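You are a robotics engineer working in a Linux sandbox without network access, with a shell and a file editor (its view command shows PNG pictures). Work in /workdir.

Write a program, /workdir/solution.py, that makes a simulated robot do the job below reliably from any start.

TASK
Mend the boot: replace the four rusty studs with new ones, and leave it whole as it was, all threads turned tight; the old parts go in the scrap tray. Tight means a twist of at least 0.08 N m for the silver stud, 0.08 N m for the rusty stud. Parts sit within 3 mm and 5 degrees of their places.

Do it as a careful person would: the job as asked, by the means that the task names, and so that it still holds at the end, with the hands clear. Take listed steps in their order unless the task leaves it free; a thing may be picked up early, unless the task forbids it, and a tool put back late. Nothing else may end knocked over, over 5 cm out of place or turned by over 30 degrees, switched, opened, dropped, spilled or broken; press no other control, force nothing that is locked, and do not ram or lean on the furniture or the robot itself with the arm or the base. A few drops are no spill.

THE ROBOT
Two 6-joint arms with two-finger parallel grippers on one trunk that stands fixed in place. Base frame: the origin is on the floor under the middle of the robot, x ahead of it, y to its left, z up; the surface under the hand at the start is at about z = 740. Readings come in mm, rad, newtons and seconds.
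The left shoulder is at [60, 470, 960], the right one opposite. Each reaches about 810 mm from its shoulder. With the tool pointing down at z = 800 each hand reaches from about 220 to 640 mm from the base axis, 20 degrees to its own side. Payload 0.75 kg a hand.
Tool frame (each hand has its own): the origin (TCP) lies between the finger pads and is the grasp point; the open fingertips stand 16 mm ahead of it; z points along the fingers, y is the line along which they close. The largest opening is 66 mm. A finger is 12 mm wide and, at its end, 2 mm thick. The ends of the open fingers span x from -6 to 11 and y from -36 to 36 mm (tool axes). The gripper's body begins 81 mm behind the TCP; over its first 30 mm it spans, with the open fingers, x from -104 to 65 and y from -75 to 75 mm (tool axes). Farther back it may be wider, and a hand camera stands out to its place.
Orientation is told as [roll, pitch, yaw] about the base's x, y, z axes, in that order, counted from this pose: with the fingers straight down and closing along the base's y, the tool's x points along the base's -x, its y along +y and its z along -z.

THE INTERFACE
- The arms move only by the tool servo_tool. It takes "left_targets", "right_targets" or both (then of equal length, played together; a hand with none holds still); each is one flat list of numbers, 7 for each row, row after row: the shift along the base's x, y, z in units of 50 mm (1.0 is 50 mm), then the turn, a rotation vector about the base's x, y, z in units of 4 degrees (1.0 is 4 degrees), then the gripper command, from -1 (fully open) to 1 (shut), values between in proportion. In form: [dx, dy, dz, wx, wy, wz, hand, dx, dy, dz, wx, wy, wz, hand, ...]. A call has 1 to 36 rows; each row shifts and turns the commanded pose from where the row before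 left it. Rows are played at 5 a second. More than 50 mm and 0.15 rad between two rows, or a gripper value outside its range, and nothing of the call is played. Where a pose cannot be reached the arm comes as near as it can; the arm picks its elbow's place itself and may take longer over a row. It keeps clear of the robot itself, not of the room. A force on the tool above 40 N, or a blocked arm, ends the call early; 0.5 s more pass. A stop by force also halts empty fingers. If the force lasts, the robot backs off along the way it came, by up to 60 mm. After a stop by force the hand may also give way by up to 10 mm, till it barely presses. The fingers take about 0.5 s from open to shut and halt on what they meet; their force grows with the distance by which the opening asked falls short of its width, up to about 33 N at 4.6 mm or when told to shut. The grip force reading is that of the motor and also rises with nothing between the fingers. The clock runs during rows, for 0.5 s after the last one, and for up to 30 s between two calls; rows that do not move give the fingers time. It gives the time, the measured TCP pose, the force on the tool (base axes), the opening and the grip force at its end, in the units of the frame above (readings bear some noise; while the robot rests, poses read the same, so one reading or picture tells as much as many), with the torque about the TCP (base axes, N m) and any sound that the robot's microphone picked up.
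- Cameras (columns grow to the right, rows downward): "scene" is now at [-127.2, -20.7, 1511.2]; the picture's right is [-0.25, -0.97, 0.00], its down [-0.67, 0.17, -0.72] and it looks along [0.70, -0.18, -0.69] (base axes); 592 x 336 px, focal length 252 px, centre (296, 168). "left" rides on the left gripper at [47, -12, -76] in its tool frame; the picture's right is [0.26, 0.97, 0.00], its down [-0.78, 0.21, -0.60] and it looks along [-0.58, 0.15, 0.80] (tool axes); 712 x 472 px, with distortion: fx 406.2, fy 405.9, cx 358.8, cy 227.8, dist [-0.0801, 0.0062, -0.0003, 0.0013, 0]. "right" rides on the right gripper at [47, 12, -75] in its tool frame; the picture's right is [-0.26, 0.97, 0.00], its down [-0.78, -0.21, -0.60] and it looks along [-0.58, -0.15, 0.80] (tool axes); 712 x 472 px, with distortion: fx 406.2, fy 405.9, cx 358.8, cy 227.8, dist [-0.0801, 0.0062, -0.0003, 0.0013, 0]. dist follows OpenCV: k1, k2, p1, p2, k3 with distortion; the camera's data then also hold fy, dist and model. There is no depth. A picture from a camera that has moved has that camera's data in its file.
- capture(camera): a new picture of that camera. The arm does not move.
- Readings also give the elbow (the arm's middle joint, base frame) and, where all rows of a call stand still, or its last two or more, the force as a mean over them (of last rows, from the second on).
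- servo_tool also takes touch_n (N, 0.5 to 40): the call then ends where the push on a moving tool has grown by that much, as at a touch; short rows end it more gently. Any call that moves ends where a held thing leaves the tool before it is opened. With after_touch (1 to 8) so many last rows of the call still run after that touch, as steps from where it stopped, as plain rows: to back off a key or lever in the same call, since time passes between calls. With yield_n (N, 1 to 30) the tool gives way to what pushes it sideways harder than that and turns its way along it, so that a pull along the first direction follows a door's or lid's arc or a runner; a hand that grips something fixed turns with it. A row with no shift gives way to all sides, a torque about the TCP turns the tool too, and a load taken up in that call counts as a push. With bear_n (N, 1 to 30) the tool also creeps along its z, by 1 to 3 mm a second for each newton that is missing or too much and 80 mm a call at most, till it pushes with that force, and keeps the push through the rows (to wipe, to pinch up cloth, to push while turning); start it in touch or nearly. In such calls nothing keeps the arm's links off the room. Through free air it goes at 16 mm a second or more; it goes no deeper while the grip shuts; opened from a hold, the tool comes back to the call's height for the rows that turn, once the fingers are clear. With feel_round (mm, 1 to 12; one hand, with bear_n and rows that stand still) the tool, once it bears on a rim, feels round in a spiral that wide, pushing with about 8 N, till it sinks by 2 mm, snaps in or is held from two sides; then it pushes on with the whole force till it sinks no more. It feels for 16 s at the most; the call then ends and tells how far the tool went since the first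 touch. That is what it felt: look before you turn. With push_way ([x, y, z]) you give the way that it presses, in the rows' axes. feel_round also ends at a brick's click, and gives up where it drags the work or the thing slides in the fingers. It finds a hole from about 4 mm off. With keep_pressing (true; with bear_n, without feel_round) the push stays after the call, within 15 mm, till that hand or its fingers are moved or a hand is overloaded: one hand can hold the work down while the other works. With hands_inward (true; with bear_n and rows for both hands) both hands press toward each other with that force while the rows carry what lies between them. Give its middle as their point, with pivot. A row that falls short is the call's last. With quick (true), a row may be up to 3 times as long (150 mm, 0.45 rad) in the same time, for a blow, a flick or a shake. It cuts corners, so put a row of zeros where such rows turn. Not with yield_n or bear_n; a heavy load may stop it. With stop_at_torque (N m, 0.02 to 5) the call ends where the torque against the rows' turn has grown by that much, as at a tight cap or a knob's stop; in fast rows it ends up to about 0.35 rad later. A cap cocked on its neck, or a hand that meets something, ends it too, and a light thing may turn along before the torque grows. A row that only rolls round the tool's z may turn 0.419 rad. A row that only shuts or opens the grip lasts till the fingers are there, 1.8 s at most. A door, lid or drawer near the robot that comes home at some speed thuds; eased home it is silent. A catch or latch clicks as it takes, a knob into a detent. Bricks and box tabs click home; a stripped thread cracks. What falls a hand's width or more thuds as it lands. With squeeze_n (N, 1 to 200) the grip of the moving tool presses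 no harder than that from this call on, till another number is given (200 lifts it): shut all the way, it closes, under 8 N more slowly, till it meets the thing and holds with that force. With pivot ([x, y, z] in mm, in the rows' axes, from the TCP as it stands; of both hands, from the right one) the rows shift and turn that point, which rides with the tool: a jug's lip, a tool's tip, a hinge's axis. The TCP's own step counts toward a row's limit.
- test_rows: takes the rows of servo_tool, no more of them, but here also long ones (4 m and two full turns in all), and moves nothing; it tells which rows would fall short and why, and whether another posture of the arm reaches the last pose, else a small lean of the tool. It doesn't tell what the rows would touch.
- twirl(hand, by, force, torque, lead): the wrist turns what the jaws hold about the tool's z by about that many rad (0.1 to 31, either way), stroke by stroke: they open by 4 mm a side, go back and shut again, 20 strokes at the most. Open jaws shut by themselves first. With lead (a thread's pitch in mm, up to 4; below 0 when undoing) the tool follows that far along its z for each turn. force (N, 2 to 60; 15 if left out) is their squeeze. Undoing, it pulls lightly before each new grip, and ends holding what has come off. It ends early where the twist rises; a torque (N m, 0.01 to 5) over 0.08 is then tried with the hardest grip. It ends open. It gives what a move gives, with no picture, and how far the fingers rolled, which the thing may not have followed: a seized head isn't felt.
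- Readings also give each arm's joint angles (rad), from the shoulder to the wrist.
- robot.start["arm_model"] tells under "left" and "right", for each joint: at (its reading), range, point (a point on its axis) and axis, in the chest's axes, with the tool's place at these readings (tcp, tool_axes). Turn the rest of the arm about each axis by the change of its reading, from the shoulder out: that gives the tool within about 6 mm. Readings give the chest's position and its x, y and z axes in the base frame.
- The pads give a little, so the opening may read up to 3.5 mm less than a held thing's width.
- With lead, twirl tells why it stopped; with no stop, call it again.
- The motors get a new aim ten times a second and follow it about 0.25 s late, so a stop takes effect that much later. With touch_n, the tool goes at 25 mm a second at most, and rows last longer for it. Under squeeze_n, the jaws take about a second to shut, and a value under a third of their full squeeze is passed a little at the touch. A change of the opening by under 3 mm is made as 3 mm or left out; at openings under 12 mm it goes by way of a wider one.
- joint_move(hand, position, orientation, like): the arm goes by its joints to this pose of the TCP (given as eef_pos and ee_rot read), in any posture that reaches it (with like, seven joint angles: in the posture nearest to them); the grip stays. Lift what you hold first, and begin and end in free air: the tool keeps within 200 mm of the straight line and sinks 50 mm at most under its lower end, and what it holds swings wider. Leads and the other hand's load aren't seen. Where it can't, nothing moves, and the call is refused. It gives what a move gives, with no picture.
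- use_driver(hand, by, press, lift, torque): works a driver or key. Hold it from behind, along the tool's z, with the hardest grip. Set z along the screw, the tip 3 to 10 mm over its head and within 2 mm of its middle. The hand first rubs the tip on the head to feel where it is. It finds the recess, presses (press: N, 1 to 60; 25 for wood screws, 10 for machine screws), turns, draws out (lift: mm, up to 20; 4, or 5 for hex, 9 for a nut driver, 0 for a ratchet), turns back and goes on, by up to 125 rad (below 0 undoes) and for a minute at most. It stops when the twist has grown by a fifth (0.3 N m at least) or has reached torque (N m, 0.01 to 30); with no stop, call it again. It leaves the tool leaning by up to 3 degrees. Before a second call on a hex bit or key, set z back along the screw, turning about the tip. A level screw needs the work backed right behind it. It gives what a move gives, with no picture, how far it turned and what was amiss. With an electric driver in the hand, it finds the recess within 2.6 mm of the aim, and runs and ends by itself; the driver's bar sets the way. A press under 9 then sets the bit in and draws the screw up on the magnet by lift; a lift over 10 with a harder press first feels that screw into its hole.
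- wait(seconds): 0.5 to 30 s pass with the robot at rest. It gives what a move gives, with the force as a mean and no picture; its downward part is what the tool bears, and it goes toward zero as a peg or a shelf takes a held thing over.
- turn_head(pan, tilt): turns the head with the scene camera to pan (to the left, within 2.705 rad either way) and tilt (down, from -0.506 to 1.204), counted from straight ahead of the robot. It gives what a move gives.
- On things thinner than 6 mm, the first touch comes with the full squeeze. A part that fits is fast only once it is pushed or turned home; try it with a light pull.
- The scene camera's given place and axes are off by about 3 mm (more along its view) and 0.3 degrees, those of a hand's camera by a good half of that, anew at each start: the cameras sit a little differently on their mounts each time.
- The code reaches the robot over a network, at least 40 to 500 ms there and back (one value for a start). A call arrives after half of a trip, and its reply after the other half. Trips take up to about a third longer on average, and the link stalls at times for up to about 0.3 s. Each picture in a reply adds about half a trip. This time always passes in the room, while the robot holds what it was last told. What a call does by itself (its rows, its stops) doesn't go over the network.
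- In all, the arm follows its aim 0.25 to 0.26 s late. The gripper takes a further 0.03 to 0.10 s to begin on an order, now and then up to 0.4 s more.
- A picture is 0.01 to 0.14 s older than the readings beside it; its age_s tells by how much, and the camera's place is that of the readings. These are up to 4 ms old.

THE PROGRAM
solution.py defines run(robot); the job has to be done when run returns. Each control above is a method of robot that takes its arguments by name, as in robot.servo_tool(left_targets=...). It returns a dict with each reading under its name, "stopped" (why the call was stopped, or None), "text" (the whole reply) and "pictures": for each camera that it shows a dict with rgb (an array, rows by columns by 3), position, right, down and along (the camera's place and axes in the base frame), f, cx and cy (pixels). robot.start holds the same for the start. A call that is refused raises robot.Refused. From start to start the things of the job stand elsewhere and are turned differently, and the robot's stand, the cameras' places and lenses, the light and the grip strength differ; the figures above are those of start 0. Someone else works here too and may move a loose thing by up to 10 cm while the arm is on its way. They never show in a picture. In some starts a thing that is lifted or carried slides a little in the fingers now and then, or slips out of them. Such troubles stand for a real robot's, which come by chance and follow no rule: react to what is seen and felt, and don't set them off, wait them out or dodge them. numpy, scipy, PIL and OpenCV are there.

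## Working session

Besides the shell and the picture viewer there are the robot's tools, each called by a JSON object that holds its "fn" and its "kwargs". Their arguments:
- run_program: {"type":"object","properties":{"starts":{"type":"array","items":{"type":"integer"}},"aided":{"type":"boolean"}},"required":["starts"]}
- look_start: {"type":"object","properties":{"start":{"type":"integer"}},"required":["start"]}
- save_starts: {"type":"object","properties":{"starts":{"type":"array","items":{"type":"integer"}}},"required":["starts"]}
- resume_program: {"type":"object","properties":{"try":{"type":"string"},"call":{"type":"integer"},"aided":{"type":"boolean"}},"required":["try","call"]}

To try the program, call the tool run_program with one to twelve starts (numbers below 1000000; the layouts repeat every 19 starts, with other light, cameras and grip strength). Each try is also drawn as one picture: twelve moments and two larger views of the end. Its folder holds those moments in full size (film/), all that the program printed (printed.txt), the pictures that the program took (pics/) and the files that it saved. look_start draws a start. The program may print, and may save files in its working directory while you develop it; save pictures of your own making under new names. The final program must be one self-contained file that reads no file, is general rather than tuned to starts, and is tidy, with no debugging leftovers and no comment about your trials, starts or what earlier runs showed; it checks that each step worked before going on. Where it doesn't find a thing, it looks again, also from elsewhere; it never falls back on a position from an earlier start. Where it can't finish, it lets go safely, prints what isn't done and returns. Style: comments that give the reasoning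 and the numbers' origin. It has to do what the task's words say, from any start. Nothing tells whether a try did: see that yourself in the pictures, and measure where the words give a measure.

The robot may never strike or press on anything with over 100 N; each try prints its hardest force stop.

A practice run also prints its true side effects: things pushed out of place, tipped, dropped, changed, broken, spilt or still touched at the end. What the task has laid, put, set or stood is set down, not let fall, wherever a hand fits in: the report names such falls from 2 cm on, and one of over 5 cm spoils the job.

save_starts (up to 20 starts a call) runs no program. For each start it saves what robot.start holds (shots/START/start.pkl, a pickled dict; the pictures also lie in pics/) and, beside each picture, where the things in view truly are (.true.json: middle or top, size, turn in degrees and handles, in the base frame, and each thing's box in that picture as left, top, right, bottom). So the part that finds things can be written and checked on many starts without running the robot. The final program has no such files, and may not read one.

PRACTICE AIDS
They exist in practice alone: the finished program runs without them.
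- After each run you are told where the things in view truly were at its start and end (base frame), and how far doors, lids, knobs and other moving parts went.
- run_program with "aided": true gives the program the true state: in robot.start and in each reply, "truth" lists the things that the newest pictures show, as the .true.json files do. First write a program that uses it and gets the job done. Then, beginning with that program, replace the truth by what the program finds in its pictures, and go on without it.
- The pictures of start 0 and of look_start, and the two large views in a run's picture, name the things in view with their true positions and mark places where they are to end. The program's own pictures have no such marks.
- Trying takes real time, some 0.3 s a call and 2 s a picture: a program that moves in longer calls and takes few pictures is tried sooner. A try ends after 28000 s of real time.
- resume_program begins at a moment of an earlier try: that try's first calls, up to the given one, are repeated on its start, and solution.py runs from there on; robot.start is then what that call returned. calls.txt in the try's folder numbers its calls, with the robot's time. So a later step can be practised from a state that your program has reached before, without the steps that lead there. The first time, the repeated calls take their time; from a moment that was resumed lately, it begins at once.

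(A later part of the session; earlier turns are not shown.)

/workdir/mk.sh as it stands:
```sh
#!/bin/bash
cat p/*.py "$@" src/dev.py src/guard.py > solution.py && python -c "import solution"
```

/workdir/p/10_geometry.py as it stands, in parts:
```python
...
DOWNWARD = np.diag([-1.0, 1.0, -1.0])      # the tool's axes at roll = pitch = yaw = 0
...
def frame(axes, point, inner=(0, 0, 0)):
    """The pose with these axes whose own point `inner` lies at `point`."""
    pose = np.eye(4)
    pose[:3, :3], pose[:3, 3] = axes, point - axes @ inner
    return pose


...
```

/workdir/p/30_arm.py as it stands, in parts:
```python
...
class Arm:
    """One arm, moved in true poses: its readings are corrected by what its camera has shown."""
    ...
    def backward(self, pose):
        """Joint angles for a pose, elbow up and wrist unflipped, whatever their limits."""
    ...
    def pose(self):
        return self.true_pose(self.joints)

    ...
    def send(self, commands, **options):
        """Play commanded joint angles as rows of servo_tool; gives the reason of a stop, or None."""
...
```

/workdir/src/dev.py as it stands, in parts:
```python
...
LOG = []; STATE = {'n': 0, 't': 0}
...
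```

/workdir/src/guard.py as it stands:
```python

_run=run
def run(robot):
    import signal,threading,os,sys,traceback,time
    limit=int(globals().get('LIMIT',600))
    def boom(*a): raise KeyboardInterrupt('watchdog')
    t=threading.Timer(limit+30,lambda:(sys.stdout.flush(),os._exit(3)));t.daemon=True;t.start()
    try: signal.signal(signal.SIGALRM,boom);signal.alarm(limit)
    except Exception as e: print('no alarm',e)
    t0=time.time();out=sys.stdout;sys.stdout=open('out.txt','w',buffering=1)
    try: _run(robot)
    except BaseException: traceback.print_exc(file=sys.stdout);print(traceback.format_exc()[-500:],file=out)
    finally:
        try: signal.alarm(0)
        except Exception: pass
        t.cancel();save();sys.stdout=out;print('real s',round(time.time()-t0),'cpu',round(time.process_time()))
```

{"fn": "run_program", "kwargs": {"starts": [8,6,2], "aided": true}}

```text
start 8: the program ran to its end; ended at 293 s after 158 calls; force stops 1, the hardest at 40 N; side effects: none; picture: runs/011_start8/film.png
truly, at the start (base frame, mm): football boot middle [474.0, -282.0, 803.0], turned 180.0 degrees; silver stud middle [659.0, 64.0, 749.0], turned 116.0 degrees; silver stud middle [662.0, 165.0, 749.0], turned -95.0 degrees; silver stud middle [457.0, -254.0, 871.0], turned 180.0 degrees; silver stud middle [571.0, 29.0, 750.0], turned 133.0 degrees; silver stud middle [409.0, 112.0, 749.0], turned -139.0 degrees; silver stud middle [408.0, -310.0, 871.0], turned 180.0 degrees; rusty stud middle [564.0, -259.0, 871.0], turned 180.0 degrees; rusty stud middle [563.0, -305.0, 871.0], turned 180.0 degrees; rusty stud middle [456.0, -310.0, 871.0], turned 180.0 degrees; rusty stud middle [408.0, -252.0, 871.0], turned 180.0 degrees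; scrap top [571.0, -71.0, 744.0], turned 114.0 degrees; green stud block middle [535.0, 110.0, 749.0], turned -90.0 degrees; scrap tray middle [571.0, -71.0, 755.0], turned 114.0 degrees
truly, at the end (base frame, mm): football boot middle [478.0, -280.0, 803.0], turned 178.0 degrees; silver stud middle [659.0, 64.0, 749.0], turned 116.0 degrees; silver stud middle [662.0, 165.0, 749.0], turned -95.0 degrees; silver stud middle [571.0, 29.0, 750.0], turned 133.0 degrees; silver stud middle [409.0, 112.0, 749.0], turned -139.0 degrees; silver stud middle [411.0, -306.0, 871.0], turned 178.0 degrees; rusty stud middle [459.0, -307.0, 871.0], turned 178.0 degrees; rusty stud middle [413.0, -248.0, 875.0], turned -125.0 degrees; scrap top [571.0, -71.0, 744.0], turned 114.0 degrees; scrap tray middle [571.0, -71.0, 755.0], turned 114.0 degrees; green stud block middle [535.0, 110.0, 749.0], turned -90.0 degrees
real s 427 cpu 4

start 6: the program ran to its end; ended at 338 s after 42 calls; force stops 0; side effects: none; picture: runs/011_start6/film.png
truly, at the start (base frame, mm): football boot middle [494.0, -272.0, 803.0], turned -143.0 degrees; silver stud middle [521.0, 72.0, 749.0], turned -3.0 degrees; silver stud middle [413.0, 175.0, 749.0], turned -119.0 degrees; silver stud middle [463.0, -260.0, 871.0], turned -143.0 degrees; silver stud middle [558.0, 127.0, 762.0], turned -95.0 degrees; silver stud middle [458.0, -335.0, 871.0], turned -143.0 degrees; rusty stud middle [552.0, -201.0, 871.0], turned -143.0 degrees; rusty stud middle [579.0, -237.0, 871.0], turned -143.0 degrees; rusty stud middle [496.0, -305.0, 871.0], turned -143.0 degrees; rusty stud middle [423.0, -289.0, 871.0], turned -143.0 degrees; scrap top [517.0, -6.0, 744.0],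 turned -90.0 degrees; scrap tray middle [517.0, -6.0, 755.0], turned -90.0 degrees; green stud block middle [528.0, 157.0, 749.0], turned -95.0 degrees
truly, at the end (base frame, mm): football boot middle [485.0, -273.0, 803.0], turned -143.0 degrees; silver stud middle [521.0, 72.0, 749.0], turned -3.0 degrees; silver stud middle [413.0, 175.0, 749.0], turned -119.0 degrees; silver stud middle [454.0, -261.0, 871.0], turned -143.0 degrees; silver stud middle [558.0, 127.0, 762.0], turned -95.0 degrees; silver stud middle [449.0, -336.0, 871.0], turned -143.0 degrees; rusty stud middle [543.0, -201.0, 871.0], turned -143.0 degrees; rusty stud middle [487.0, -306.0, 871.0], turned -143.0 degrees; rusty stud middle [414.0, -290.0, 873.0], turned -130.0 degrees; scrap top [517.0, -6.0, 744.0], turned -90.0 degrees; scrap tray middle [517.0, -6.0, 755.0], turned -90.0 degrees
real s 416 cpu 4

start 2: the program ran to its end; ended at 81 s after 51 calls; force stops 0; side effects: wj boot is still touched; picture: runs/011_start2/film.png
truly, at the start (base frame, mm): football boot middle [493.0, -245.0, 803.0], turned -151.0 degrees; silver stud middle [469.0, 101.0, 758.0], turned -170.0 degrees; silver stud middle [456.0, 149.0, 751.0], turned 76.0 degrees; silver stud middle [463.0, -230.0, 871.0], turned -151.0 degrees; silver stud middle [647.0, 200.0, 750.0], turned 123.0 degrees; silver stud middle [523.0, 66.0, 750.0], turned -95.0 degrees; silver stud middle [448.0, -303.0, 871.0], turned -151.0 degrees; rusty stud middle [560.0, -182.0, 871.0], turned -151.0 degrees; rusty stud middle [582.0, -223.0, 871.0], turned -151.0 degrees; rusty stud middle [490.0, -279.0, 871.0], turned -151.0 degrees; rusty stud middle [420.0, -252.0, 871.0], turned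 -151.0 degrees; scrap top [532.0, -24.0, 744.0], turned -81.0 degrees; scrap tray middle [532.0, -24.0, 755.0], turned -81.0 degrees; green stud block middle [535.0, 160.0, 749.0], turned -90.0 degrees
truly, at the end (base frame, mm): football boot middle [453.0, -260.0, 818.0], turned -145.0 degrees; silver stud middle [469.0, 101.0, 758.0], turned -170.0 degrees; silver stud middle [456.0, 149.0, 751.0], turned 76.0 degrees; silver stud middle [430.0, -244.0, 888.0], turned -145.0 degrees; silver stud middle [647.0, 200.0, 750.0], turned 123.0 degrees; silver stud middle [523.0, 66.0, 750.0], turned -95.0 degrees; silver stud middle [424.0, -318.0, 892.0], turned -145.0 degrees; rusty stud middle [520.0, -187.0, 875.0], turned -145.0 degrees; rusty stud middle [390.0, -271.0, 893.0], turned -145.0 degrees; scrap top [532.0, -24.0, 744.0], turned -81.0 degrees; scrap tray middle [532.0, -24.0, 755.0], turned -81.0 degrees
real s 107 cpu 4
```

```bash
cd /workdir; cut -c1-200 runs/011_start8/out.txt | head -75; echo; cut -c1-650 runs/011_start6/out.txt | tail -22
```

```text
[18 34s] boot 0.22 [0.0, -0.07, 0.37, 4.94, -1.33, 1.66] 2.39 [48.76, 13.79, -76.88] [[404.82, -238.63], [454.33, -294.42], [561.23, -287.15], [560.2, -241.17]] [4, 4, 3, 3, 4, 3, 2, 4]
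[[-0.19  1.56]
 [25.87 24.15]
 [ 1.6  11.89]
 [-1.04  4.33]
 [ 7.64  7.26]
 [ 1.03 -2.25]]
[21 47s]  [405.28, -238.96, 891.12] tilt [0.31, -0.24] F [0.8, 0.7, 2.5] [-0.11, 0.08, 0.0] gap 30.0 0.1
[21 47s]   err [0.47, -0.33, 2.12] [2.1, -3.8, -2.1, -7.3, 3.6, 6.2] [-1.0, 1.0, 1.0, 1.0, -1.0, 1.0]
[22 48s]   err [-1.31, 1.73, -1.0] [3.4, -1.2, 5.5, 3.9, -8.0, 9.1] [-1.0, 1.0, 1.0, 1.0, -1.0, -1.0]
[23 50s]   err [0.51, 0.48, 0.53] [-0.3, 3.9, -8.0, 1.3, 8.3, 5.4] [-1.0, 1.0, -1.0, -1.0, 1.0, -1.0]
[24 51s]   err [0.81, -0.06, 1.0] [-0.3, -1.2, -1.8, -2.1, 0.3, -3.9] [-1.0, -1.0, 1.0, -1.0, -1.0, -1.0]
[25 52s]   err [-0.86, -0.5, -1.93] [-0.5, -1.7, 9.8, 1.4, -10.6, -6.6] [-1.0, 1.0, 1.0, 1.0, -1.0, -1.0]
[27 53s] seen [-0.59, 0.26, -0.3] [-0.51, 0.38, 0.0] 1.19 [('r', [408.0, -252.0, 871.0], 180.0, 0)]
[28 56s]   err [0.92, -0.69, 2.86] [-1.5, -4.1, -4.3, -2.4, 7.2, -1.3] [1.0, 1.0, 1.0, -1.0, -1.0, 1.0]
[29 57s]   err [-0.49, -0.5, -0.63] [0.9, -1.5, 4.7, -2.8, -4.1, 4.3] [1.0, 1.0, 1.0, 1.0, -1.0, 1.0]
[30 58s]   err [0.84, 0.29, 1.26] [0.3, 2.3, -8.4, -1.9, 9.1, -0.6] [-1.0, 1.0, -1.0, 1.0, 1.0, 1.0]
[31 59s]   err [0.72, 0.62, 0.76] [-0.7, -2.6, 1.2, 2.2, -5.4, -2.7] [-1.0, -1.0, 1.0, 1.0, -1.0, 1.0]
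[32 60s]   err [-0.6, -0.64, -0.0] [-0.4, -2.1, 3.2, -0.2, -0.5, -1.4] [1.0, 1.0, -1.0, -1.0, 1.0, 1.0]
[34 62s] seen [0.05, 0.14, 0.16] [-0.0, 0.07, 0.0] 1.17
[35 63s] relaxed [403.36, -238.69, 870.4] tilt [-0.22, -0.09] F [-1.1, -0.3, -1.0] [-0.05, -0.01, 0.05] gap 30.0 0.1
[36 64s] shut [404.03, -238.9, 870.5] tilt [-0.01, -0.03] F [1.1, -0.3, -0.8] [-0.01, 0.14, 0.04] gap 16.3 32.7
[38 66s]  turned [404.57, -238.64, 870.32] tilt [0.48, 0.22] F [2.2, 1.6, 4.7] [-0.06, 0.22, -0.05] gap 16.7 33.0
[39 67s]  turned [404.83, -238.29, 870.35] tilt [0.16, 0.99] F [1.3, 2.0, 4.3] [-0.31, 0.16, -0.01] gap 16.7 33.1
[40 69s]  turned [404.43, -238.0, 870.64] tilt [-0.16, 1.59] F [-2.0, -1.7, 0.1] [-0.03, -0.12, 0.02] gap 16.7 33.2
[41 70s]  turned [404.06, -238.25, 871.21] tilt [-0.67, 1.31] F [-0.6, 0.3, -0.2] [0.05, 0.05, -0.03] gap 16.7 33.0
[42 72s]  turned [403.85, -238.57, 871.37] tilt [-0.56, 0.45] F [1.6, 0.8, -0.2] [-0.11, 0.19, -0.06] gap 16.7 33.6
[43 72s] [('r', [408.0, -252.0, 872.0], 114.0, 0)]
[44 74s] pull [403.42, -242.51, 873.56] tilt [-1.42, -0.24] F [-1.6, -3.1, -15.6] [0.08, -0.07, 0.04] gap 16.7 32.7
[46 76s] open [405.73, -239.3, 877.9] tilt [-0.84, 0.2] F [0.4, 1.0, -3.8] [-0.02, -0.06, 0.04] gap 27.7 0.1
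[48 86s]   err [-2.38, 2.88, -2.61] [-2.6, 12.9, -10.2, 25.4, 13.5, -21.1] [1.0, 1.0, 1.0, -1.0, -1.0, 1.0]
[49 88s]   err [1.71, 1.44, 11.98] [-0.2, -27.6, -1.9, 1.8, 3.6, -3.5] [1.0, -1.0, 1.0, -1.0, -1.0, 1.0]
[50 89s]   err [-0.08, 0.0, 0.32] [-0.5, -1.2, 0.7, 1.4, -0.4, -1.4] [1.0, 1.0, 1.0, -1.0, -1.0, 1.0]
[51 90s] shut [404.15, -237.74, 871.75] tilt [0.04, 0.19] F [1.1, 1.3, 3.3] [-0.03, 0.1, 0.07] gap 16.0 32.3
[52 93s] STOP servo_tool stopped in row 10 (right hand): the force on the tool passed its limit at 40 N (the readings are from after the stop); the commanded pose is now the measured one
[52 93s]  turned [392.82, -250.74, 872.95] tilt [-3.46, -4.37] F [-4.6, -3.2, 3.0] [0.0, 0.04, 0.02] gap 0.0 25.8
[53 96s]  turned [397.69, -255.12, 873.69] tilt [-3.5, -4.09] F [-1.3, -5.8, 1.5] [-0.01, 0.05, -0.08] gap 0.0 25.7
[54 96s] [('r', [406.0, -256.0, 872.0], -138.0, 0)]
[55 98s] pull [398.85, -252.91, 877.7] tilt [-3.51, -3.98] F [-0.5, -1.4, -3.8] [0.04, -0.14, -0.02] gap 0.0 25.6
[56 98s] [('r', [406.0, -256.0, 872.0], -138.0, 0)]
[57 100s] out [396.56, -251.16, 898.36] tilt [-3.81, -3.94] F [0.0, -0.5, -3.2] [0.05, -0.17, 0.02] gap 0.0 25.6
[58 100s] [('r', [406.0, -256.0, 872.0], -138.0, 0)]
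[60 103s] open [396.82, -251.12, 899.97] tilt [-3.61, -3.78] F [1.3, 2.0, -2.6] [0.0, -0.02, 0.05] gap 28.1 0.1
[62 114s]   err [-0.51, 2.04, -0.22] [-0.7, -0.4, 1.5, 12.2, -5.6, -2.1] [1.0, 1.0, 1.0, 1.0, -1.0, 1.0]
[63 115s]   err [0.52, -0.9, 1.83] [-1.0, -0.4, -6.3, -3.2, 11.0, -3.7] [1.0, 1.0, -1.0, -1.0, 1.0, 1.0]
[64 116s]   err [-0.36, -1.01, -2.42] [-0.2, 0.5, 8.4, -3.1, -10.3, -1.5] [1.0, 1.0, 1.0, 1.0, -1.0, 1.0]
[65 117s]   err [0.1, 0.1, 1.94] [1.2, -0.3, -6.9, -2.4, 11.0, 0.1] [1.0, 1.0, -1.0, 1.0, 1.0, 1.0]
[66 118s]   err [0.03, 1.92, -0.62] [-1.1, 0.0, 2.4, 11.0, -9.1, -3.9] [-1.0, 1.0, 1.0, 1.0, -1.0, 1.0]
[68 121s] shut [404.14, -238.66, 874.21] tilt [-0.28, -0.4] F [-4.6, -2.8, -0.1] [0.12, -0.23, 0.04] gap 16.7 32.6
[69 124s]  turned [400.37, -244.16, 874.29] tilt [-1.69, -2.18] F [-14.7, -9.4, 5.5] [-0.06, -0.07, 0.02] gap 16.3 32.5
[70 126s]  turned [407.21, -240.98, 874.43] tilt [0.21, -1.27] F [0.1, -1.2, 4.8] [-0.12, 0.08, -0.05] gap 16.3 32.6
[71 126s] [('r', [406.0, -255.0, 873.0], 159.0, 0)]
[72 128s] pull [405.97, -242.16, 874.74] tilt [-0.02, -1.33] F [6.2, 1.4, -16.7] [0.07, -0.22, 0.03] gap 16.3 32.7
[74 131s] open [407.38, -239.62, 886.32] tilt [1.26, -0.39] F [1.8, 1.6, -2.2] [-0.11, 0.06, 0.03] gap 28.1 0.0
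[76 141s]   err [-0.84, 1.74, -5.22] [-14.1, 24.3, -17.9, 41.1, 18.9, -34.5] [-1.0, 1.0, 1.0, 1.0, -1.0, 1.0]
[77 143s]   err [4.43, 1.46, 12.03] [-2.2, -21.3, -11.8, -1.9, 6.7, -4.3] [1.0, -1.0, 1.0, -1.0, -1.0, 1.0]
[78 144s]   err [-0.25, -1.53, -0.32] [-1.8, -3.4, 6.5, -2.0, -4.5, -10.1] [1.0, 1.0, 1.0, -1.0, -1.0, 1.0]
[79 145s]   err [-1.61, 1.91, 0.99] [2.3, 0.2, -4.1, 8.1, 8.0, 5.0] [1.0, 1.0, -1.0, 1.0, 1.0, 1.0]
[80 146s]   err [0.62, 0.96, -0.03] [2.4, 0.7, -1.1, -2.8, -3.4, 3.2] [-1.0, 1.0, 1.0, -1.0, -1.0, 1.0]
[82 149s] shut [402.23, -241.22, 870.82] tilt [-0.62, -0.15] F [1.0, 0.8, -0.5] [-0.08, -0.17, 0.04] gap 16.7 32.6
[83 151s]  turned [400.27, -244.12, 871.2] tilt [-2.07, -3.99] F [-3.9, -4.5, 4.6] [0.13, -0.09, -0.02] gap 16.7 33.2
[84 154s]  turned [403.52, -242.82, 870.94] tilt [1.04, -1.44] F [2.2, 0.1, 7.6] [0.01, -0.16, 0.04] gap 16.7 32.8
[85 154s] [('r', [405.0, -257.0, 873.0], 85.0, 0)]
[86 156s] pull [403.68, -243.19, 871.63] tilt [0.89, -1.52] F [0.8, -2.1, -16.8] [0.21, -0.18, 0.03] gap 16.7 33.1
[88 158s] open [405.39, -239.32, 880.44] tilt [1.68, -1.01] F [0.8, 0.0, -3.0] [0.03, 0.02, 0.03] gap 27.7 0.0
[90 169s]   err [9.49, 8.28, 7.72] [-11.6, 11.8, -47.0, 34.7, 14.4, -26.5] [-1.0, 1.0, -1.0, 1.0, -1.0, 1.0]
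[91 170s]   err [-4.06, -3.65, 0.82] [-3.6, -12.6, 16.6, 3.9, 2.9, -8.8] [1.0, -1.0, 1.0, -1.0, -1.0, 1.0]
[92 172s]   err [1.46, 0.59, -0.83] [-2.8, 4.7, -4.3, 4.6, -2.0, -8.3] [1.0, 1.0, -1.0, -1.0, -1.0, 1.0]
[93 173s]   err [-2.29, -2.15, 0.89] [0.9, -3.9, 2.8, -4.7, 11.5, 8.8] [1.0, -1.0, 1.0, -1.0, 1.0, 1.0]
[94 174s]   err [1.55, 2.66, -0.79] [1.0, 2.4, -0.7, 5.0, -12.8, -2.2] [-1.0, 1.0, -1.0, 1.0, -1.0, -1.0]
[96 176s] shut [403.41, -238.54, 877.38] tilt [-0.18, -0.06] F [0.7, 1.9, -0.3] [0.09, -0.11, -0.01] gap 15.6 33.0
[97 179s]  turned [400.06, -240.75, 878.29] tilt [-1.25, -3.57] F [-5.5, -4.0, -2.1] [-0.21, 0.13, -0.05] gap 15.2 33.2
[98 182s]  turned [409.51, -236.4, 878.43] tilt [2.25, -0.5] F [10.0, 6.3, -7.3] [-0.01, -0.08, -0.07] gap 15.2 33.3
[99 182s] [('r', [407.0, -251.0, 874.0], 158.0, 0)]
[100 184s] pull [407.77, -238.76, 878.6] tilt [1.63, -0.82] F [7.5, 3.2, -12.4] [0.17, -0.18, 0.06] gap 15.2 33.3

[38 252s] [('r', [419.0, -291.0, 873.0], 137.0, 0)]
[39 336s] STOP twirl the grip shut on nothing
time_s: 335.5
left_eef_pos: [351.9, 470.2, 1027.6]
left_ee_rot: [-0.023, -0.012, 0.0]
left_wrist_force: [1.6, 0.1, 0.5]
left_mean force: [1.68, 0.18, 0.95]
left_wrist_torque: [0.07, 0.12, 0.01]
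left_finger_gap: 66.0
left_grip_force: 0.0
left_joint angles: [-0.016, -0.222, 0.0, 1.922, 0.023, 1.429, - ... t_joint angles: [0.469, 0.312, 0.0, 1.77, -0.103, 1.093, -1.485]
right_elbow: [193.0, -403.1, 1227.3]
chest position: [-0.1, 0.0, 960.0]
chest axes: [[1.0, 0.0, 0.0], [0.0, 1.0, 0.0], [0.0, 0.0, 1.0]]
head pan, tilt: [-0.126, 0.852]
fingers rolled: -1.169
strokes: 3
stopped: the grip shut on nothing
[39 336s] twirl [424.71, -290.74, 869.03] tilt [-0.59, -1.95] F [0.4, -0.2, 0.5] [-0.04, 0.01, 0.0] gap 0.0 25.8
[40 336s] [('r', [414.0, -290.0, 873.0], -130.0, 0)]
[41 338s]  [423.43, -291.96, 883.91] tilt [-0.9, -2.26] F [1.1, 1.1, -3.1] [0.12, -0.14, -0.01] gap 30.0 0.0
[42 338s] [('r', [414.0, -290.0, 873.0], -130.0, 0)]
```

```bash
cd /workdir; cut -c1-150 runs/011_start8/out.txt | tail -n +76 | grep -v ' err '; echo; grep -E "twirl|rolled|strokes|\('r'" runs/011_start6/out.txt | cut -c1-200; echo; cut -c1-170 runs/011_start2/out.txt | tail -n +2; cat runs/011_start8/calls.txt | sed -n '45,50p' | cut -c1-200
```

```text
[102 186s] open [406.85, -238.42, 883.56] tilt [1.89, -0.79] F [1.3, 0.1, -3.1] [0.05, -0.1, 0.03] gap 28.1 0.1
[110 204s] shut [403.55, -235.69, 875.75] tilt [0.37, 0.4] F [4.4, 3.3, 0.1] [-0.05, 0.11, 0.02] gap 16.0 32.9
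[111 207s]  turned [399.11, -242.86, 876.27] tilt [-0.76, -1.51] F [-6.5, -5.7, 2.5] [-0.07, 0.08, -0.02] gap 16.0 33.2
[112 210s]  turned [406.48, -239.17, 876.68] tilt [1.43, 0.09] F [7.6, 3.6, 0.3] [0.06, -0.01, -0.01] gap 16.0 32.9
[113 210s] [('r', [406.0, -254.0, 875.0], 96.0, 0)]
[114 212s] pull [404.22, -242.72, 877.6] tilt [0.39, -0.53] F [-0.2, -2.9, -14.7] [-0.03, -0.15, 0.05] gap 16.0 33.0
[116 214s] open [404.35, -236.47, 883.14] tilt [1.19, -0.01] F [0.2, -0.5, -2.9] [0.05, -0.15, 0.04] gap 27.7 0.0
[124 232s] shut [403.06, -232.8, 879.47] tilt [0.36, 0.16] F [0.8, 1.4, -3.7] [0.09, -0.1, 0.01] gap 0.0 25.6
[125 235s]  turned [407.18, -237.62, 888.03] tilt [0.94, -2.3] F [-0.6, -0.9, 1.2] [-0.03, 0.13, -0.05] gap 0.0 25.6
[126 238s]  turned [408.06, -235.29, 883.52] tilt [1.98, -0.16] F [6.1, 4.1, -1.1] [-0.13, 0.09, 0.02] gap 0.0 25.8
[127 238s] [('r', [402.0, -258.0, 875.0], -111.0, 0)]
[128 240s] pull [406.7, -235.84, 885.42] tilt [1.82, -0.18] F [2.2, 1.5, -2.0] [0.11, -0.11, -0.01] gap 0.0 25.5
[130 242s] open [406.13, -235.46, 885.69] tilt [1.72, -0.32] F [0.3, -0.3, -2.8] [0.13, -0.14, 0.03] gap 28.1 0.0
[138 260s] shut [400.69, -233.71, 874.56] tilt [-0.29, 0.18] F [-14.4, -1.6, 4.3] [0.08, 0.06, 0.15] gap 16.0 32.9
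[139 262s] STOP servo_tool stopped in row 8 (right hand): the held thing left the tool; the commanded pose is now the measured one
[139 262s]  turned [416.63, -246.9, 875.33] tilt [0.62, -0.36] F [1.0, 0.7, 0.1] [0.01, 0.0, -0.01] gap 0.0 25.3
[140 265s]  turned [417.88, -247.09, 872.77] tilt [1.32, -0.42] F [4.7, 2.5, 0.0] [-0.04, 0.12, -0.03] gap 0.0 25.2
[141 265s] []
[142 267s] pull [417.31, -247.23, 880.08] tilt [1.54, -0.2] F [0.2, -0.5, -3.5] [-0.01, -0.18, 0.01] gap 0.0 25.0
[143 267s] []
[144 269s] out [417.25, -247.56, 898.07] tilt [1.4, -0.36] F [0.7, 0.6, -2.8] [0.12, -0.09, 0.0] gap 0.0 26.1
[145 269s] []
[147 272s] open [417.96, -247.89, 898.81] tilt [1.57, -0.51] F [0.3, -0.3, -4.1] [0.09, -0.08, 0.01] gap 28.1 0.1

[26 50s] seen [-0.25, -0.04, 0.44] [-0.05, -0.01, 0.0] 1.18 [('r', [423.0, -289.0, 871.0], -143.0, 0)]
fingers rolled: -6.772
strokes: 6
[35 163s] twirl [420.74, -277.35, 875.84] tilt [-0.09, -1.28] F [1.8, 1.1, 0.7] [-0.02, 0.13, -0.04] gap 65.8 0.1
[36 163s] [('r', [421.0, -289.0, 872.0], -75.0, 0)]
[37 252s] STOP twirl it turns too hard, or the strokes slip, at about 0.53 N m
fingers rolled: -3.473
strokes: 5
stopped: it turns too hard, or the strokes slip, at about 0.53 N m
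[37 252s] twirl [419.2, -283.04, 866.79] tilt [-1.4, -1.97] F [-1.3, -0.8, 3.5] [0.18, -0.27, 0.08] gap 65.0 0.0
[38 252s] [('r', [419.0, -291.0, 873.0], 137.0, 0)]
[39 336s] STOP twirl the grip shut on nothing
fingers rolled: -1.169
strokes: 3
[39 336s] twirl [424.71, -290.74, 869.03] tilt [-0.59, -1.95] F [0.4, -0.2, 0.5] [-0.04, 0.01, 0.0] gap 0.0 25.8
[40 336s] [('r', [414.0, -290.0, 873.0], -130.0, 0)]
[42 338s] [('r', [414.0, -290.0, 873.0], -130.0, 0)]

[[-0.45  2.2 ]
 [24.13 25.59]
 [ 1.05 10.95]
 [-2.23  5.95]
 [ 7.03  3.59]
 [ 1.09 -0.4 ]]
[21 48s]  [428.35, -261.8, 883.83] tilt [-0.73, -0.24] F [1.1, 1.4, 2.4] [-0.11, 0.12, 0.01] gap 30.1 0.1
[21 48s]   err [-3.29, 0.43, -5.17] [3.4, 7.6, 7.2, 2.8, -1.6, 8.4] [-1.0, 1.0, 1.0, 1.0, -1.0, -1.0]
[22 49s]   err [2.73, -0.66, 4.09] [-1.4, -5.2, -6.8, -6.7, 2.7, -0.2] [-1.0, -1.0, -1.0, -1.0, -1.0, -1.0]
[23 50s]   err [-2.29, -0.98, -3.07] [-2.0, 1.7, 8.7, 5.8, -2.7, -3.4] [1.0, 1.0, 1.0, 1.0, -1.0, -1.0]
[24 52s]   err [2.79, 0.12, 2.75] [0.1, 1.1, -11.7, -6.7, 6.3, -0.5] [1.0, -1.0, -1.0, -1.0, 1.0, -1.0]
[25 53s]   err [-1.19, 0.81, -0.42] [-0.1, -1.7, 4.2, 6.8, -3.0, -1.8] [1.0, -1.0, 1.0, 1.0, -1.0, -1.0]
[27 54s] seen [-0.54, 0.07, 1.4] [-0.98, -0.45, 0.0] 1.17 [('r', [420.0, -252.0, 871.0], -151.0, 0)]
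[28 56s]   err [-1.05, 0.6, 1.39] [0.8, -0.8, -3.9, 3.7, 9.7, -0.1] [-1.0, 1.0, 1.0, 1.0, -1.0, -1.0]
[29 57s]   err [0.87, -0.8, 0.43] [0.2, 0.8, -2.9, -6.4, 2.7, 3.5] [-1.0, 1.0, 1.0, -1.0, -1.0, -1.0]
[30 58s]   err [-0.08, 1.0, 1.95] [0.0, -4.6, -0.0, 4.8, -0.0, 3.1] [-1.0, -1.0, 1.0, 1.0, -1.0, -1.0]
[31 60s]   err [-0.09, -1.18, -2.6] [0.1, 4.1, 3.2, -5.6, -3.9, 4.8] [-1.0, 1.0, 1.0, -1.0, -1.0, -1.0]
[32 61s]   err [1.39, 2.2, 4.38] [1.1, -4.4, -9.3, 4.0, 6.3, 3.0] [-1.0, -1.0, -1.0, 1.0, 1.0, -1.0]
[34 62s] seen [0.57, 0.62, 2.03] [-0.16, -0.29, 0.0] 1.19
[35 64s] relaxed [428.81, -264.42, 867.64] tilt [-0.41, -0.49] F [-0.8, -0.7, -1.5] [0.06, -0.11, -0.01] gap 30.1 0.0
[36 65s] shut [429.19, -264.22, 868.03] tilt [-0.41, -0.36] F [-1.3, 0.4, -1.4] [-0.21, -0.31, -0.04] gap 18.9 32.5
[38 66s]  turned [430.75, -264.23, 867.6] tilt [0.3, 0.33] F [5.3, 2.8, 0.4] [-0.11, 0.29, -0.37] gap 19.2 32.7
[39 68s]  turned [431.66, -263.58, 867.43] tilt [0.51, 1.38] F [8.5, 3.5, -0.1] [-0.13, 0.11, 0.05] gap 18.9 33.4
[40 69s]  turned [428.28, -264.0, 867.77] tilt [-0.54, 1.69] F [-1.9, 0.3, -0.7] [-0.05, -0.16, -0.42] gap 19.2 33.4
[41 71s]  turned [424.77, -265.68, 868.39] tilt [-1.78, 1.03] F [-8.9, -3.2, 0.2] [0.11, -0.13, -0.47] gap 19.2 32.8
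[42 72s]  turned [424.56, -271.09, 868.26] tilt [-2.17, -0.26] F [-9.2, -6.5, 0.5] [-0.04, 0.22, -0.5] gap 19.2 33.0
[43 72s] [('r', [417.0, -261.0, 871.0], -146.0, 0)]
[44 74s] pull [425.87, -270.22, 871.02] tilt [-1.95, -0.46] F [-7.0, -4.3, -11.3] [-0.08, 0.04, -0.4] gap 18.9 32.7
[45 74s] [('r', [418.0, -260.0, 874.0], -146.0, 1)]
[46 77s] out [424.73, -271.07, 880.58] tilt [-3.28, -0.67] F [6.0, 2.5, -19.9] [-0.17, -0.09, -0.1] gap 18.9 32.8
[47 77s] [('r', [418.0, -261.0, 883.0], -146.0, 4)]
45 74.7 s servo_tool
46 75.9 s servo_tool
47 83.7 s servo_tool
48 86.5 s servo_tool
49 87.8 s servo_tool
50 89.0 s servo_tool
```

```bash
cd /workdir
cat > src/e6.py <<'E'
LIMIT=500
def run(robot):
    A=Arm(robot,'right')
    p=np.array([430,-330,1000.]);A.reply=robot.joint_move(hand='right',position=p.tolist(),orientation=[0,0,0]);q0=A.command=A.backward(frame(DOWNWARD,p))
    def go(c,n=1,tag=''):
        A.send(c if isinstance(c,list) else [c]*n);LOG[-1].update(cmd=A.command.copy(),q=A.joints,tag=tag)
    st=np.array([1.5,5,3.5,2.5,2.5,2.5])/1000;k=0
    for d in [1]*14+[0]*3+[-1]*18+[0]*3+[1]*16+[0]*2:
        k+=d;go(q0+k*st,1,'ramp')
    q1=A.command;w=np.array([0,45,20,0,0,0])/1000
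    for i in range(5):
        go(q1-w,3,'jump');go(q1,3,'jump')
    for i in range(6):
        go([q1-w-np.array([10,20,20,20,20,20])/1000]*2+[q1-np.array([10,20,20,20,20,20])/1000*t for t in(1,.75,.5,.25,0,0,0)],1,'approach')
    for i in range(8):
        go(q1+np.array([0,0,0,0,0,.3*(i%2)]),2,'roll')
    for i in range(6):
        go(q1+np.array([1e-5*i,0,0,0,0,.3]),2,'tiny')
E
./mk.sh src/e6.py; (sleep 45; top -b -n 1 | head -20 > top.txt) > /dev/null 2>&1 &
```

```text
(no output)
```

{"fn": "run_program", "kwargs": {"starts": [8,2,10,12], "aided": true}}

```text
start 8: the program ran to its end; ended at 90 s after 87 calls; force stops 0; side effects: none; picture: runs/012_start8/film.png
truly, at the start (base frame, mm): football boot middle [474.0, -282.0, 803.0], turned 180.0 degrees; silver stud middle [659.0, 64.0, 749.0], turned 116.0 degrees; silver stud middle [662.0, 165.0, 749.0], turned -95.0 degrees; silver stud middle [457.0, -254.0, 871.0], turned 180.0 degrees; silver stud middle [571.0, 29.0, 750.0], turned 133.0 degrees; silver stud middle [409.0, 112.0, 749.0], turned -139.0 degrees; silver stud middle [408.0, -310.0, 871.0], turned 180.0 degrees; rusty stud middle [564.0, -259.0, 871.0], turned 180.0 degrees; rusty stud middle [563.0, -305.0, 871.0], turned 180.0 degrees; rusty stud middle [456.0, -310.0, 871.0], turned 180.0 degrees; rusty stud middle [408.0, -252.0, 871.0], turned 180.0 degrees; scrap top [571.0, -71.0, 744.0], turned 114.0 degrees; green stud block middle [535.0, 110.0, 749.0], turned -90.0 degrees; scrap tray middle [571.0, -71.0, 755.0], turned 114.0 degrees
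truly, at the end (base frame, mm): football boot middle [474.0, -282.0, 803.0], turned 180.0 degrees; silver stud middle [659.0, 64.0, 749.0], turned 116.0 degrees; silver stud middle [662.0, 165.0, 749.0], turned -95.0 degrees; silver stud middle [457.0, -254.0, 871.0], turned 180.0 degrees; silver stud middle [571.0, 29.0, 750.0], turned 133.0 degrees; silver stud middle [409.0, 112.0, 749.0], turned -139.0 degrees; silver stud middle [408.0, -310.0, 871.0], turned 180.0 degrees; rusty stud middle [563.0, -305.0, 871.0], turned 180.0 degrees; rusty stud middle [456.0, -310.0, 871.0], turned 180.0 degrees; rusty stud middle [408.0, -252.0, 871.0], turned 180.0 degrees; scrap top [571.0, -71.0, 744.0], turned 114.0 degrees; scrap tray middle [571.0, -71.0, 755.0], turned 114.0 degrees; green stud block middle [535.0, 110.0, 749.0], turned -90.0 degrees
real s 59 cpu 1

start 2: the program ran to its end; ended at 90 s after 87 calls; force stops 0; side effects: none; picture: runs/012_start2/film.png
truly, at the start (base frame, mm): football boot middle [493.0, -245.0, 803.0], turned -151.0 degrees; silver stud middle [469.0, 101.0, 758.0], turned -170.0 degrees; silver stud middle [456.0, 149.0, 751.0], turned 76.0 degrees; silver stud middle [463.0, -230.0, 871.0], turned -151.0 degrees; silver stud middle [647.0, 200.0, 750.0], turned 123.0 degrees; silver stud middle [523.0, 66.0, 750.0], turned -95.0 degrees; silver stud middle [448.0, -303.0, 871.0], turned -151.0 degrees; rusty stud middle [560.0, -182.0, 871.0], turned -151.0 degrees; rusty stud middle [582.0, -223.0, 871.0], turned -151.0 degrees; rusty stud middle [490.0, -279.0, 871.0], turned -151.0 degrees; rusty stud middle [420.0, -252.0, 871.0], turned -151.0 degrees; scrap top [532.0, -24.0, 744.0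], turned -81.0 degrees; scrap tray middle [532.0, -24.0, 755.0], turned -81.0 degrees; green stud block middle [535.0, 160.0, 749.0], turned -90.0 degrees
truly, at the end (base frame, mm): football boot middle [493.0, -245.0, 803.0], turned -151.0 degrees; silver stud middle [469.0, 101.0, 758.0], turned -170.0 degrees; silver stud middle [456.0, 149.0, 751.0], turned 76.0 degrees; silver stud middle [463.0, -230.0, 871.0], turned -151.0 degrees; silver stud middle [647.0, 200.0, 750.0], turned 123.0 degrees; silver stud middle [523.0, 66.0, 750.0], turned -95.0 degrees; silver stud middle [448.0, -303.0, 871.0], turned -151.0 degrees; rusty stud middle [560.0, -182.0, 871.0], turned -151.0 degrees; rusty stud middle [582.0, -223.0, 871.0], turned -151.0 degrees; rusty stud middle [420.0, -252.0, 871.0], turned -151.0 degrees; scrap top [532.0, -24.0, 744.0], turned -81.0 degrees; scrap tray middle [532.0, -24.0, 755.0], turned -81.0 degrees; green stud block middle [535.0, 160.0, 749.0], turned -90.0 degrees
real s 57 cpu 1

start 10: the program ran to its end; ended at 85 s after 87 calls; force stops 0; side effects: none; picture: runs/012_start10/film.png
truly, at the start (base frame, mm): football boot middle [355.0, -230.0, 803.0], turned 173.0 degrees; silver stud middle [341.0, -200.0, 871.0], turned 173.0 degrees; silver stud middle [286.0, -251.0, 871.0], turned 173.0 degrees; rusty stud middle [447.0, -218.0, 871.0], turned 173.0 degrees; rusty stud middle [441.0, -263.0, 871.0], turned 173.0 degrees; rusty stud middle [334.0, -256.0, 871.0], turned 173.0 degrees; rusty stud middle [293.0, -194.0, 871.0], turned 173.0 degrees; scrap top [554.0, -53.0, 744.0], turned 85.0 degrees
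truly, at the end (base frame, mm): football boot middle [355.0, -230.0, 803.0], turned 173.0 degrees; rusty stud middle [447.0, -218.0, 871.0], turned 173.0 degrees; rusty stud middle [441.0, -263.0, 871.0], turned 173.0 degrees; scrap top [554.0, -53.0, 744.0], turned 85.0 degrees; scrap tray middle [554.0, -53.0, 755.0], turned 85.0 degrees
real s 55 cpu 1

start 12: the program ran to its end; ended at 85 s after 87 calls; force stops 0; side effects: none; picture: runs/012_start12/film.png
truly, at the start (base frame, mm): football boot middle [486.0, -314.0, 803.0], turned -171.0 degrees; silver stud middle [464.0, -289.0, 871.0], turned -171.0 degrees; silver stud middle [425.0, -352.0, 871.0], turned -171.0 degrees; rusty stud middle [571.0, -278.0, 871.0], turned -171.0 degrees; rusty stud middle [577.0, -323.0, 871.0], turned -171.0 degrees; rusty stud middle [472.0, -344.0, 871.0], turned -171.0 degrees; rusty stud middle [416.0, -295.0, 871.0], turned -171.0 degrees; scrap top [531.0, -92.0, 744.0], turned 42.0 degrees
truly, at the end (base frame, mm): football boot middle [486.0, -314.0, 803.0], turned -171.0 degrees; silver stud middle [464.0, -289.0, 871.0], turned -171.0 degrees; silver stud middle [425.0, -352.0, 871.0], turned -171.0 degrees; rusty stud middle [577.0, -323.0, 871.0], turned -171.0 degrees; rusty stud middle [472.0, -344.0, 871.0], turned -171.0 degrees; rusty stud middle [416.0, -295.0, 871.0], turned -171.0 degrees; scrap top [531.0, -92.0, 744.0], turned 42.0 degrees; scrap tray middle [531.0, -92.0, 755.0], turned 42.0 degrees
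real s 54 cpu 1
```

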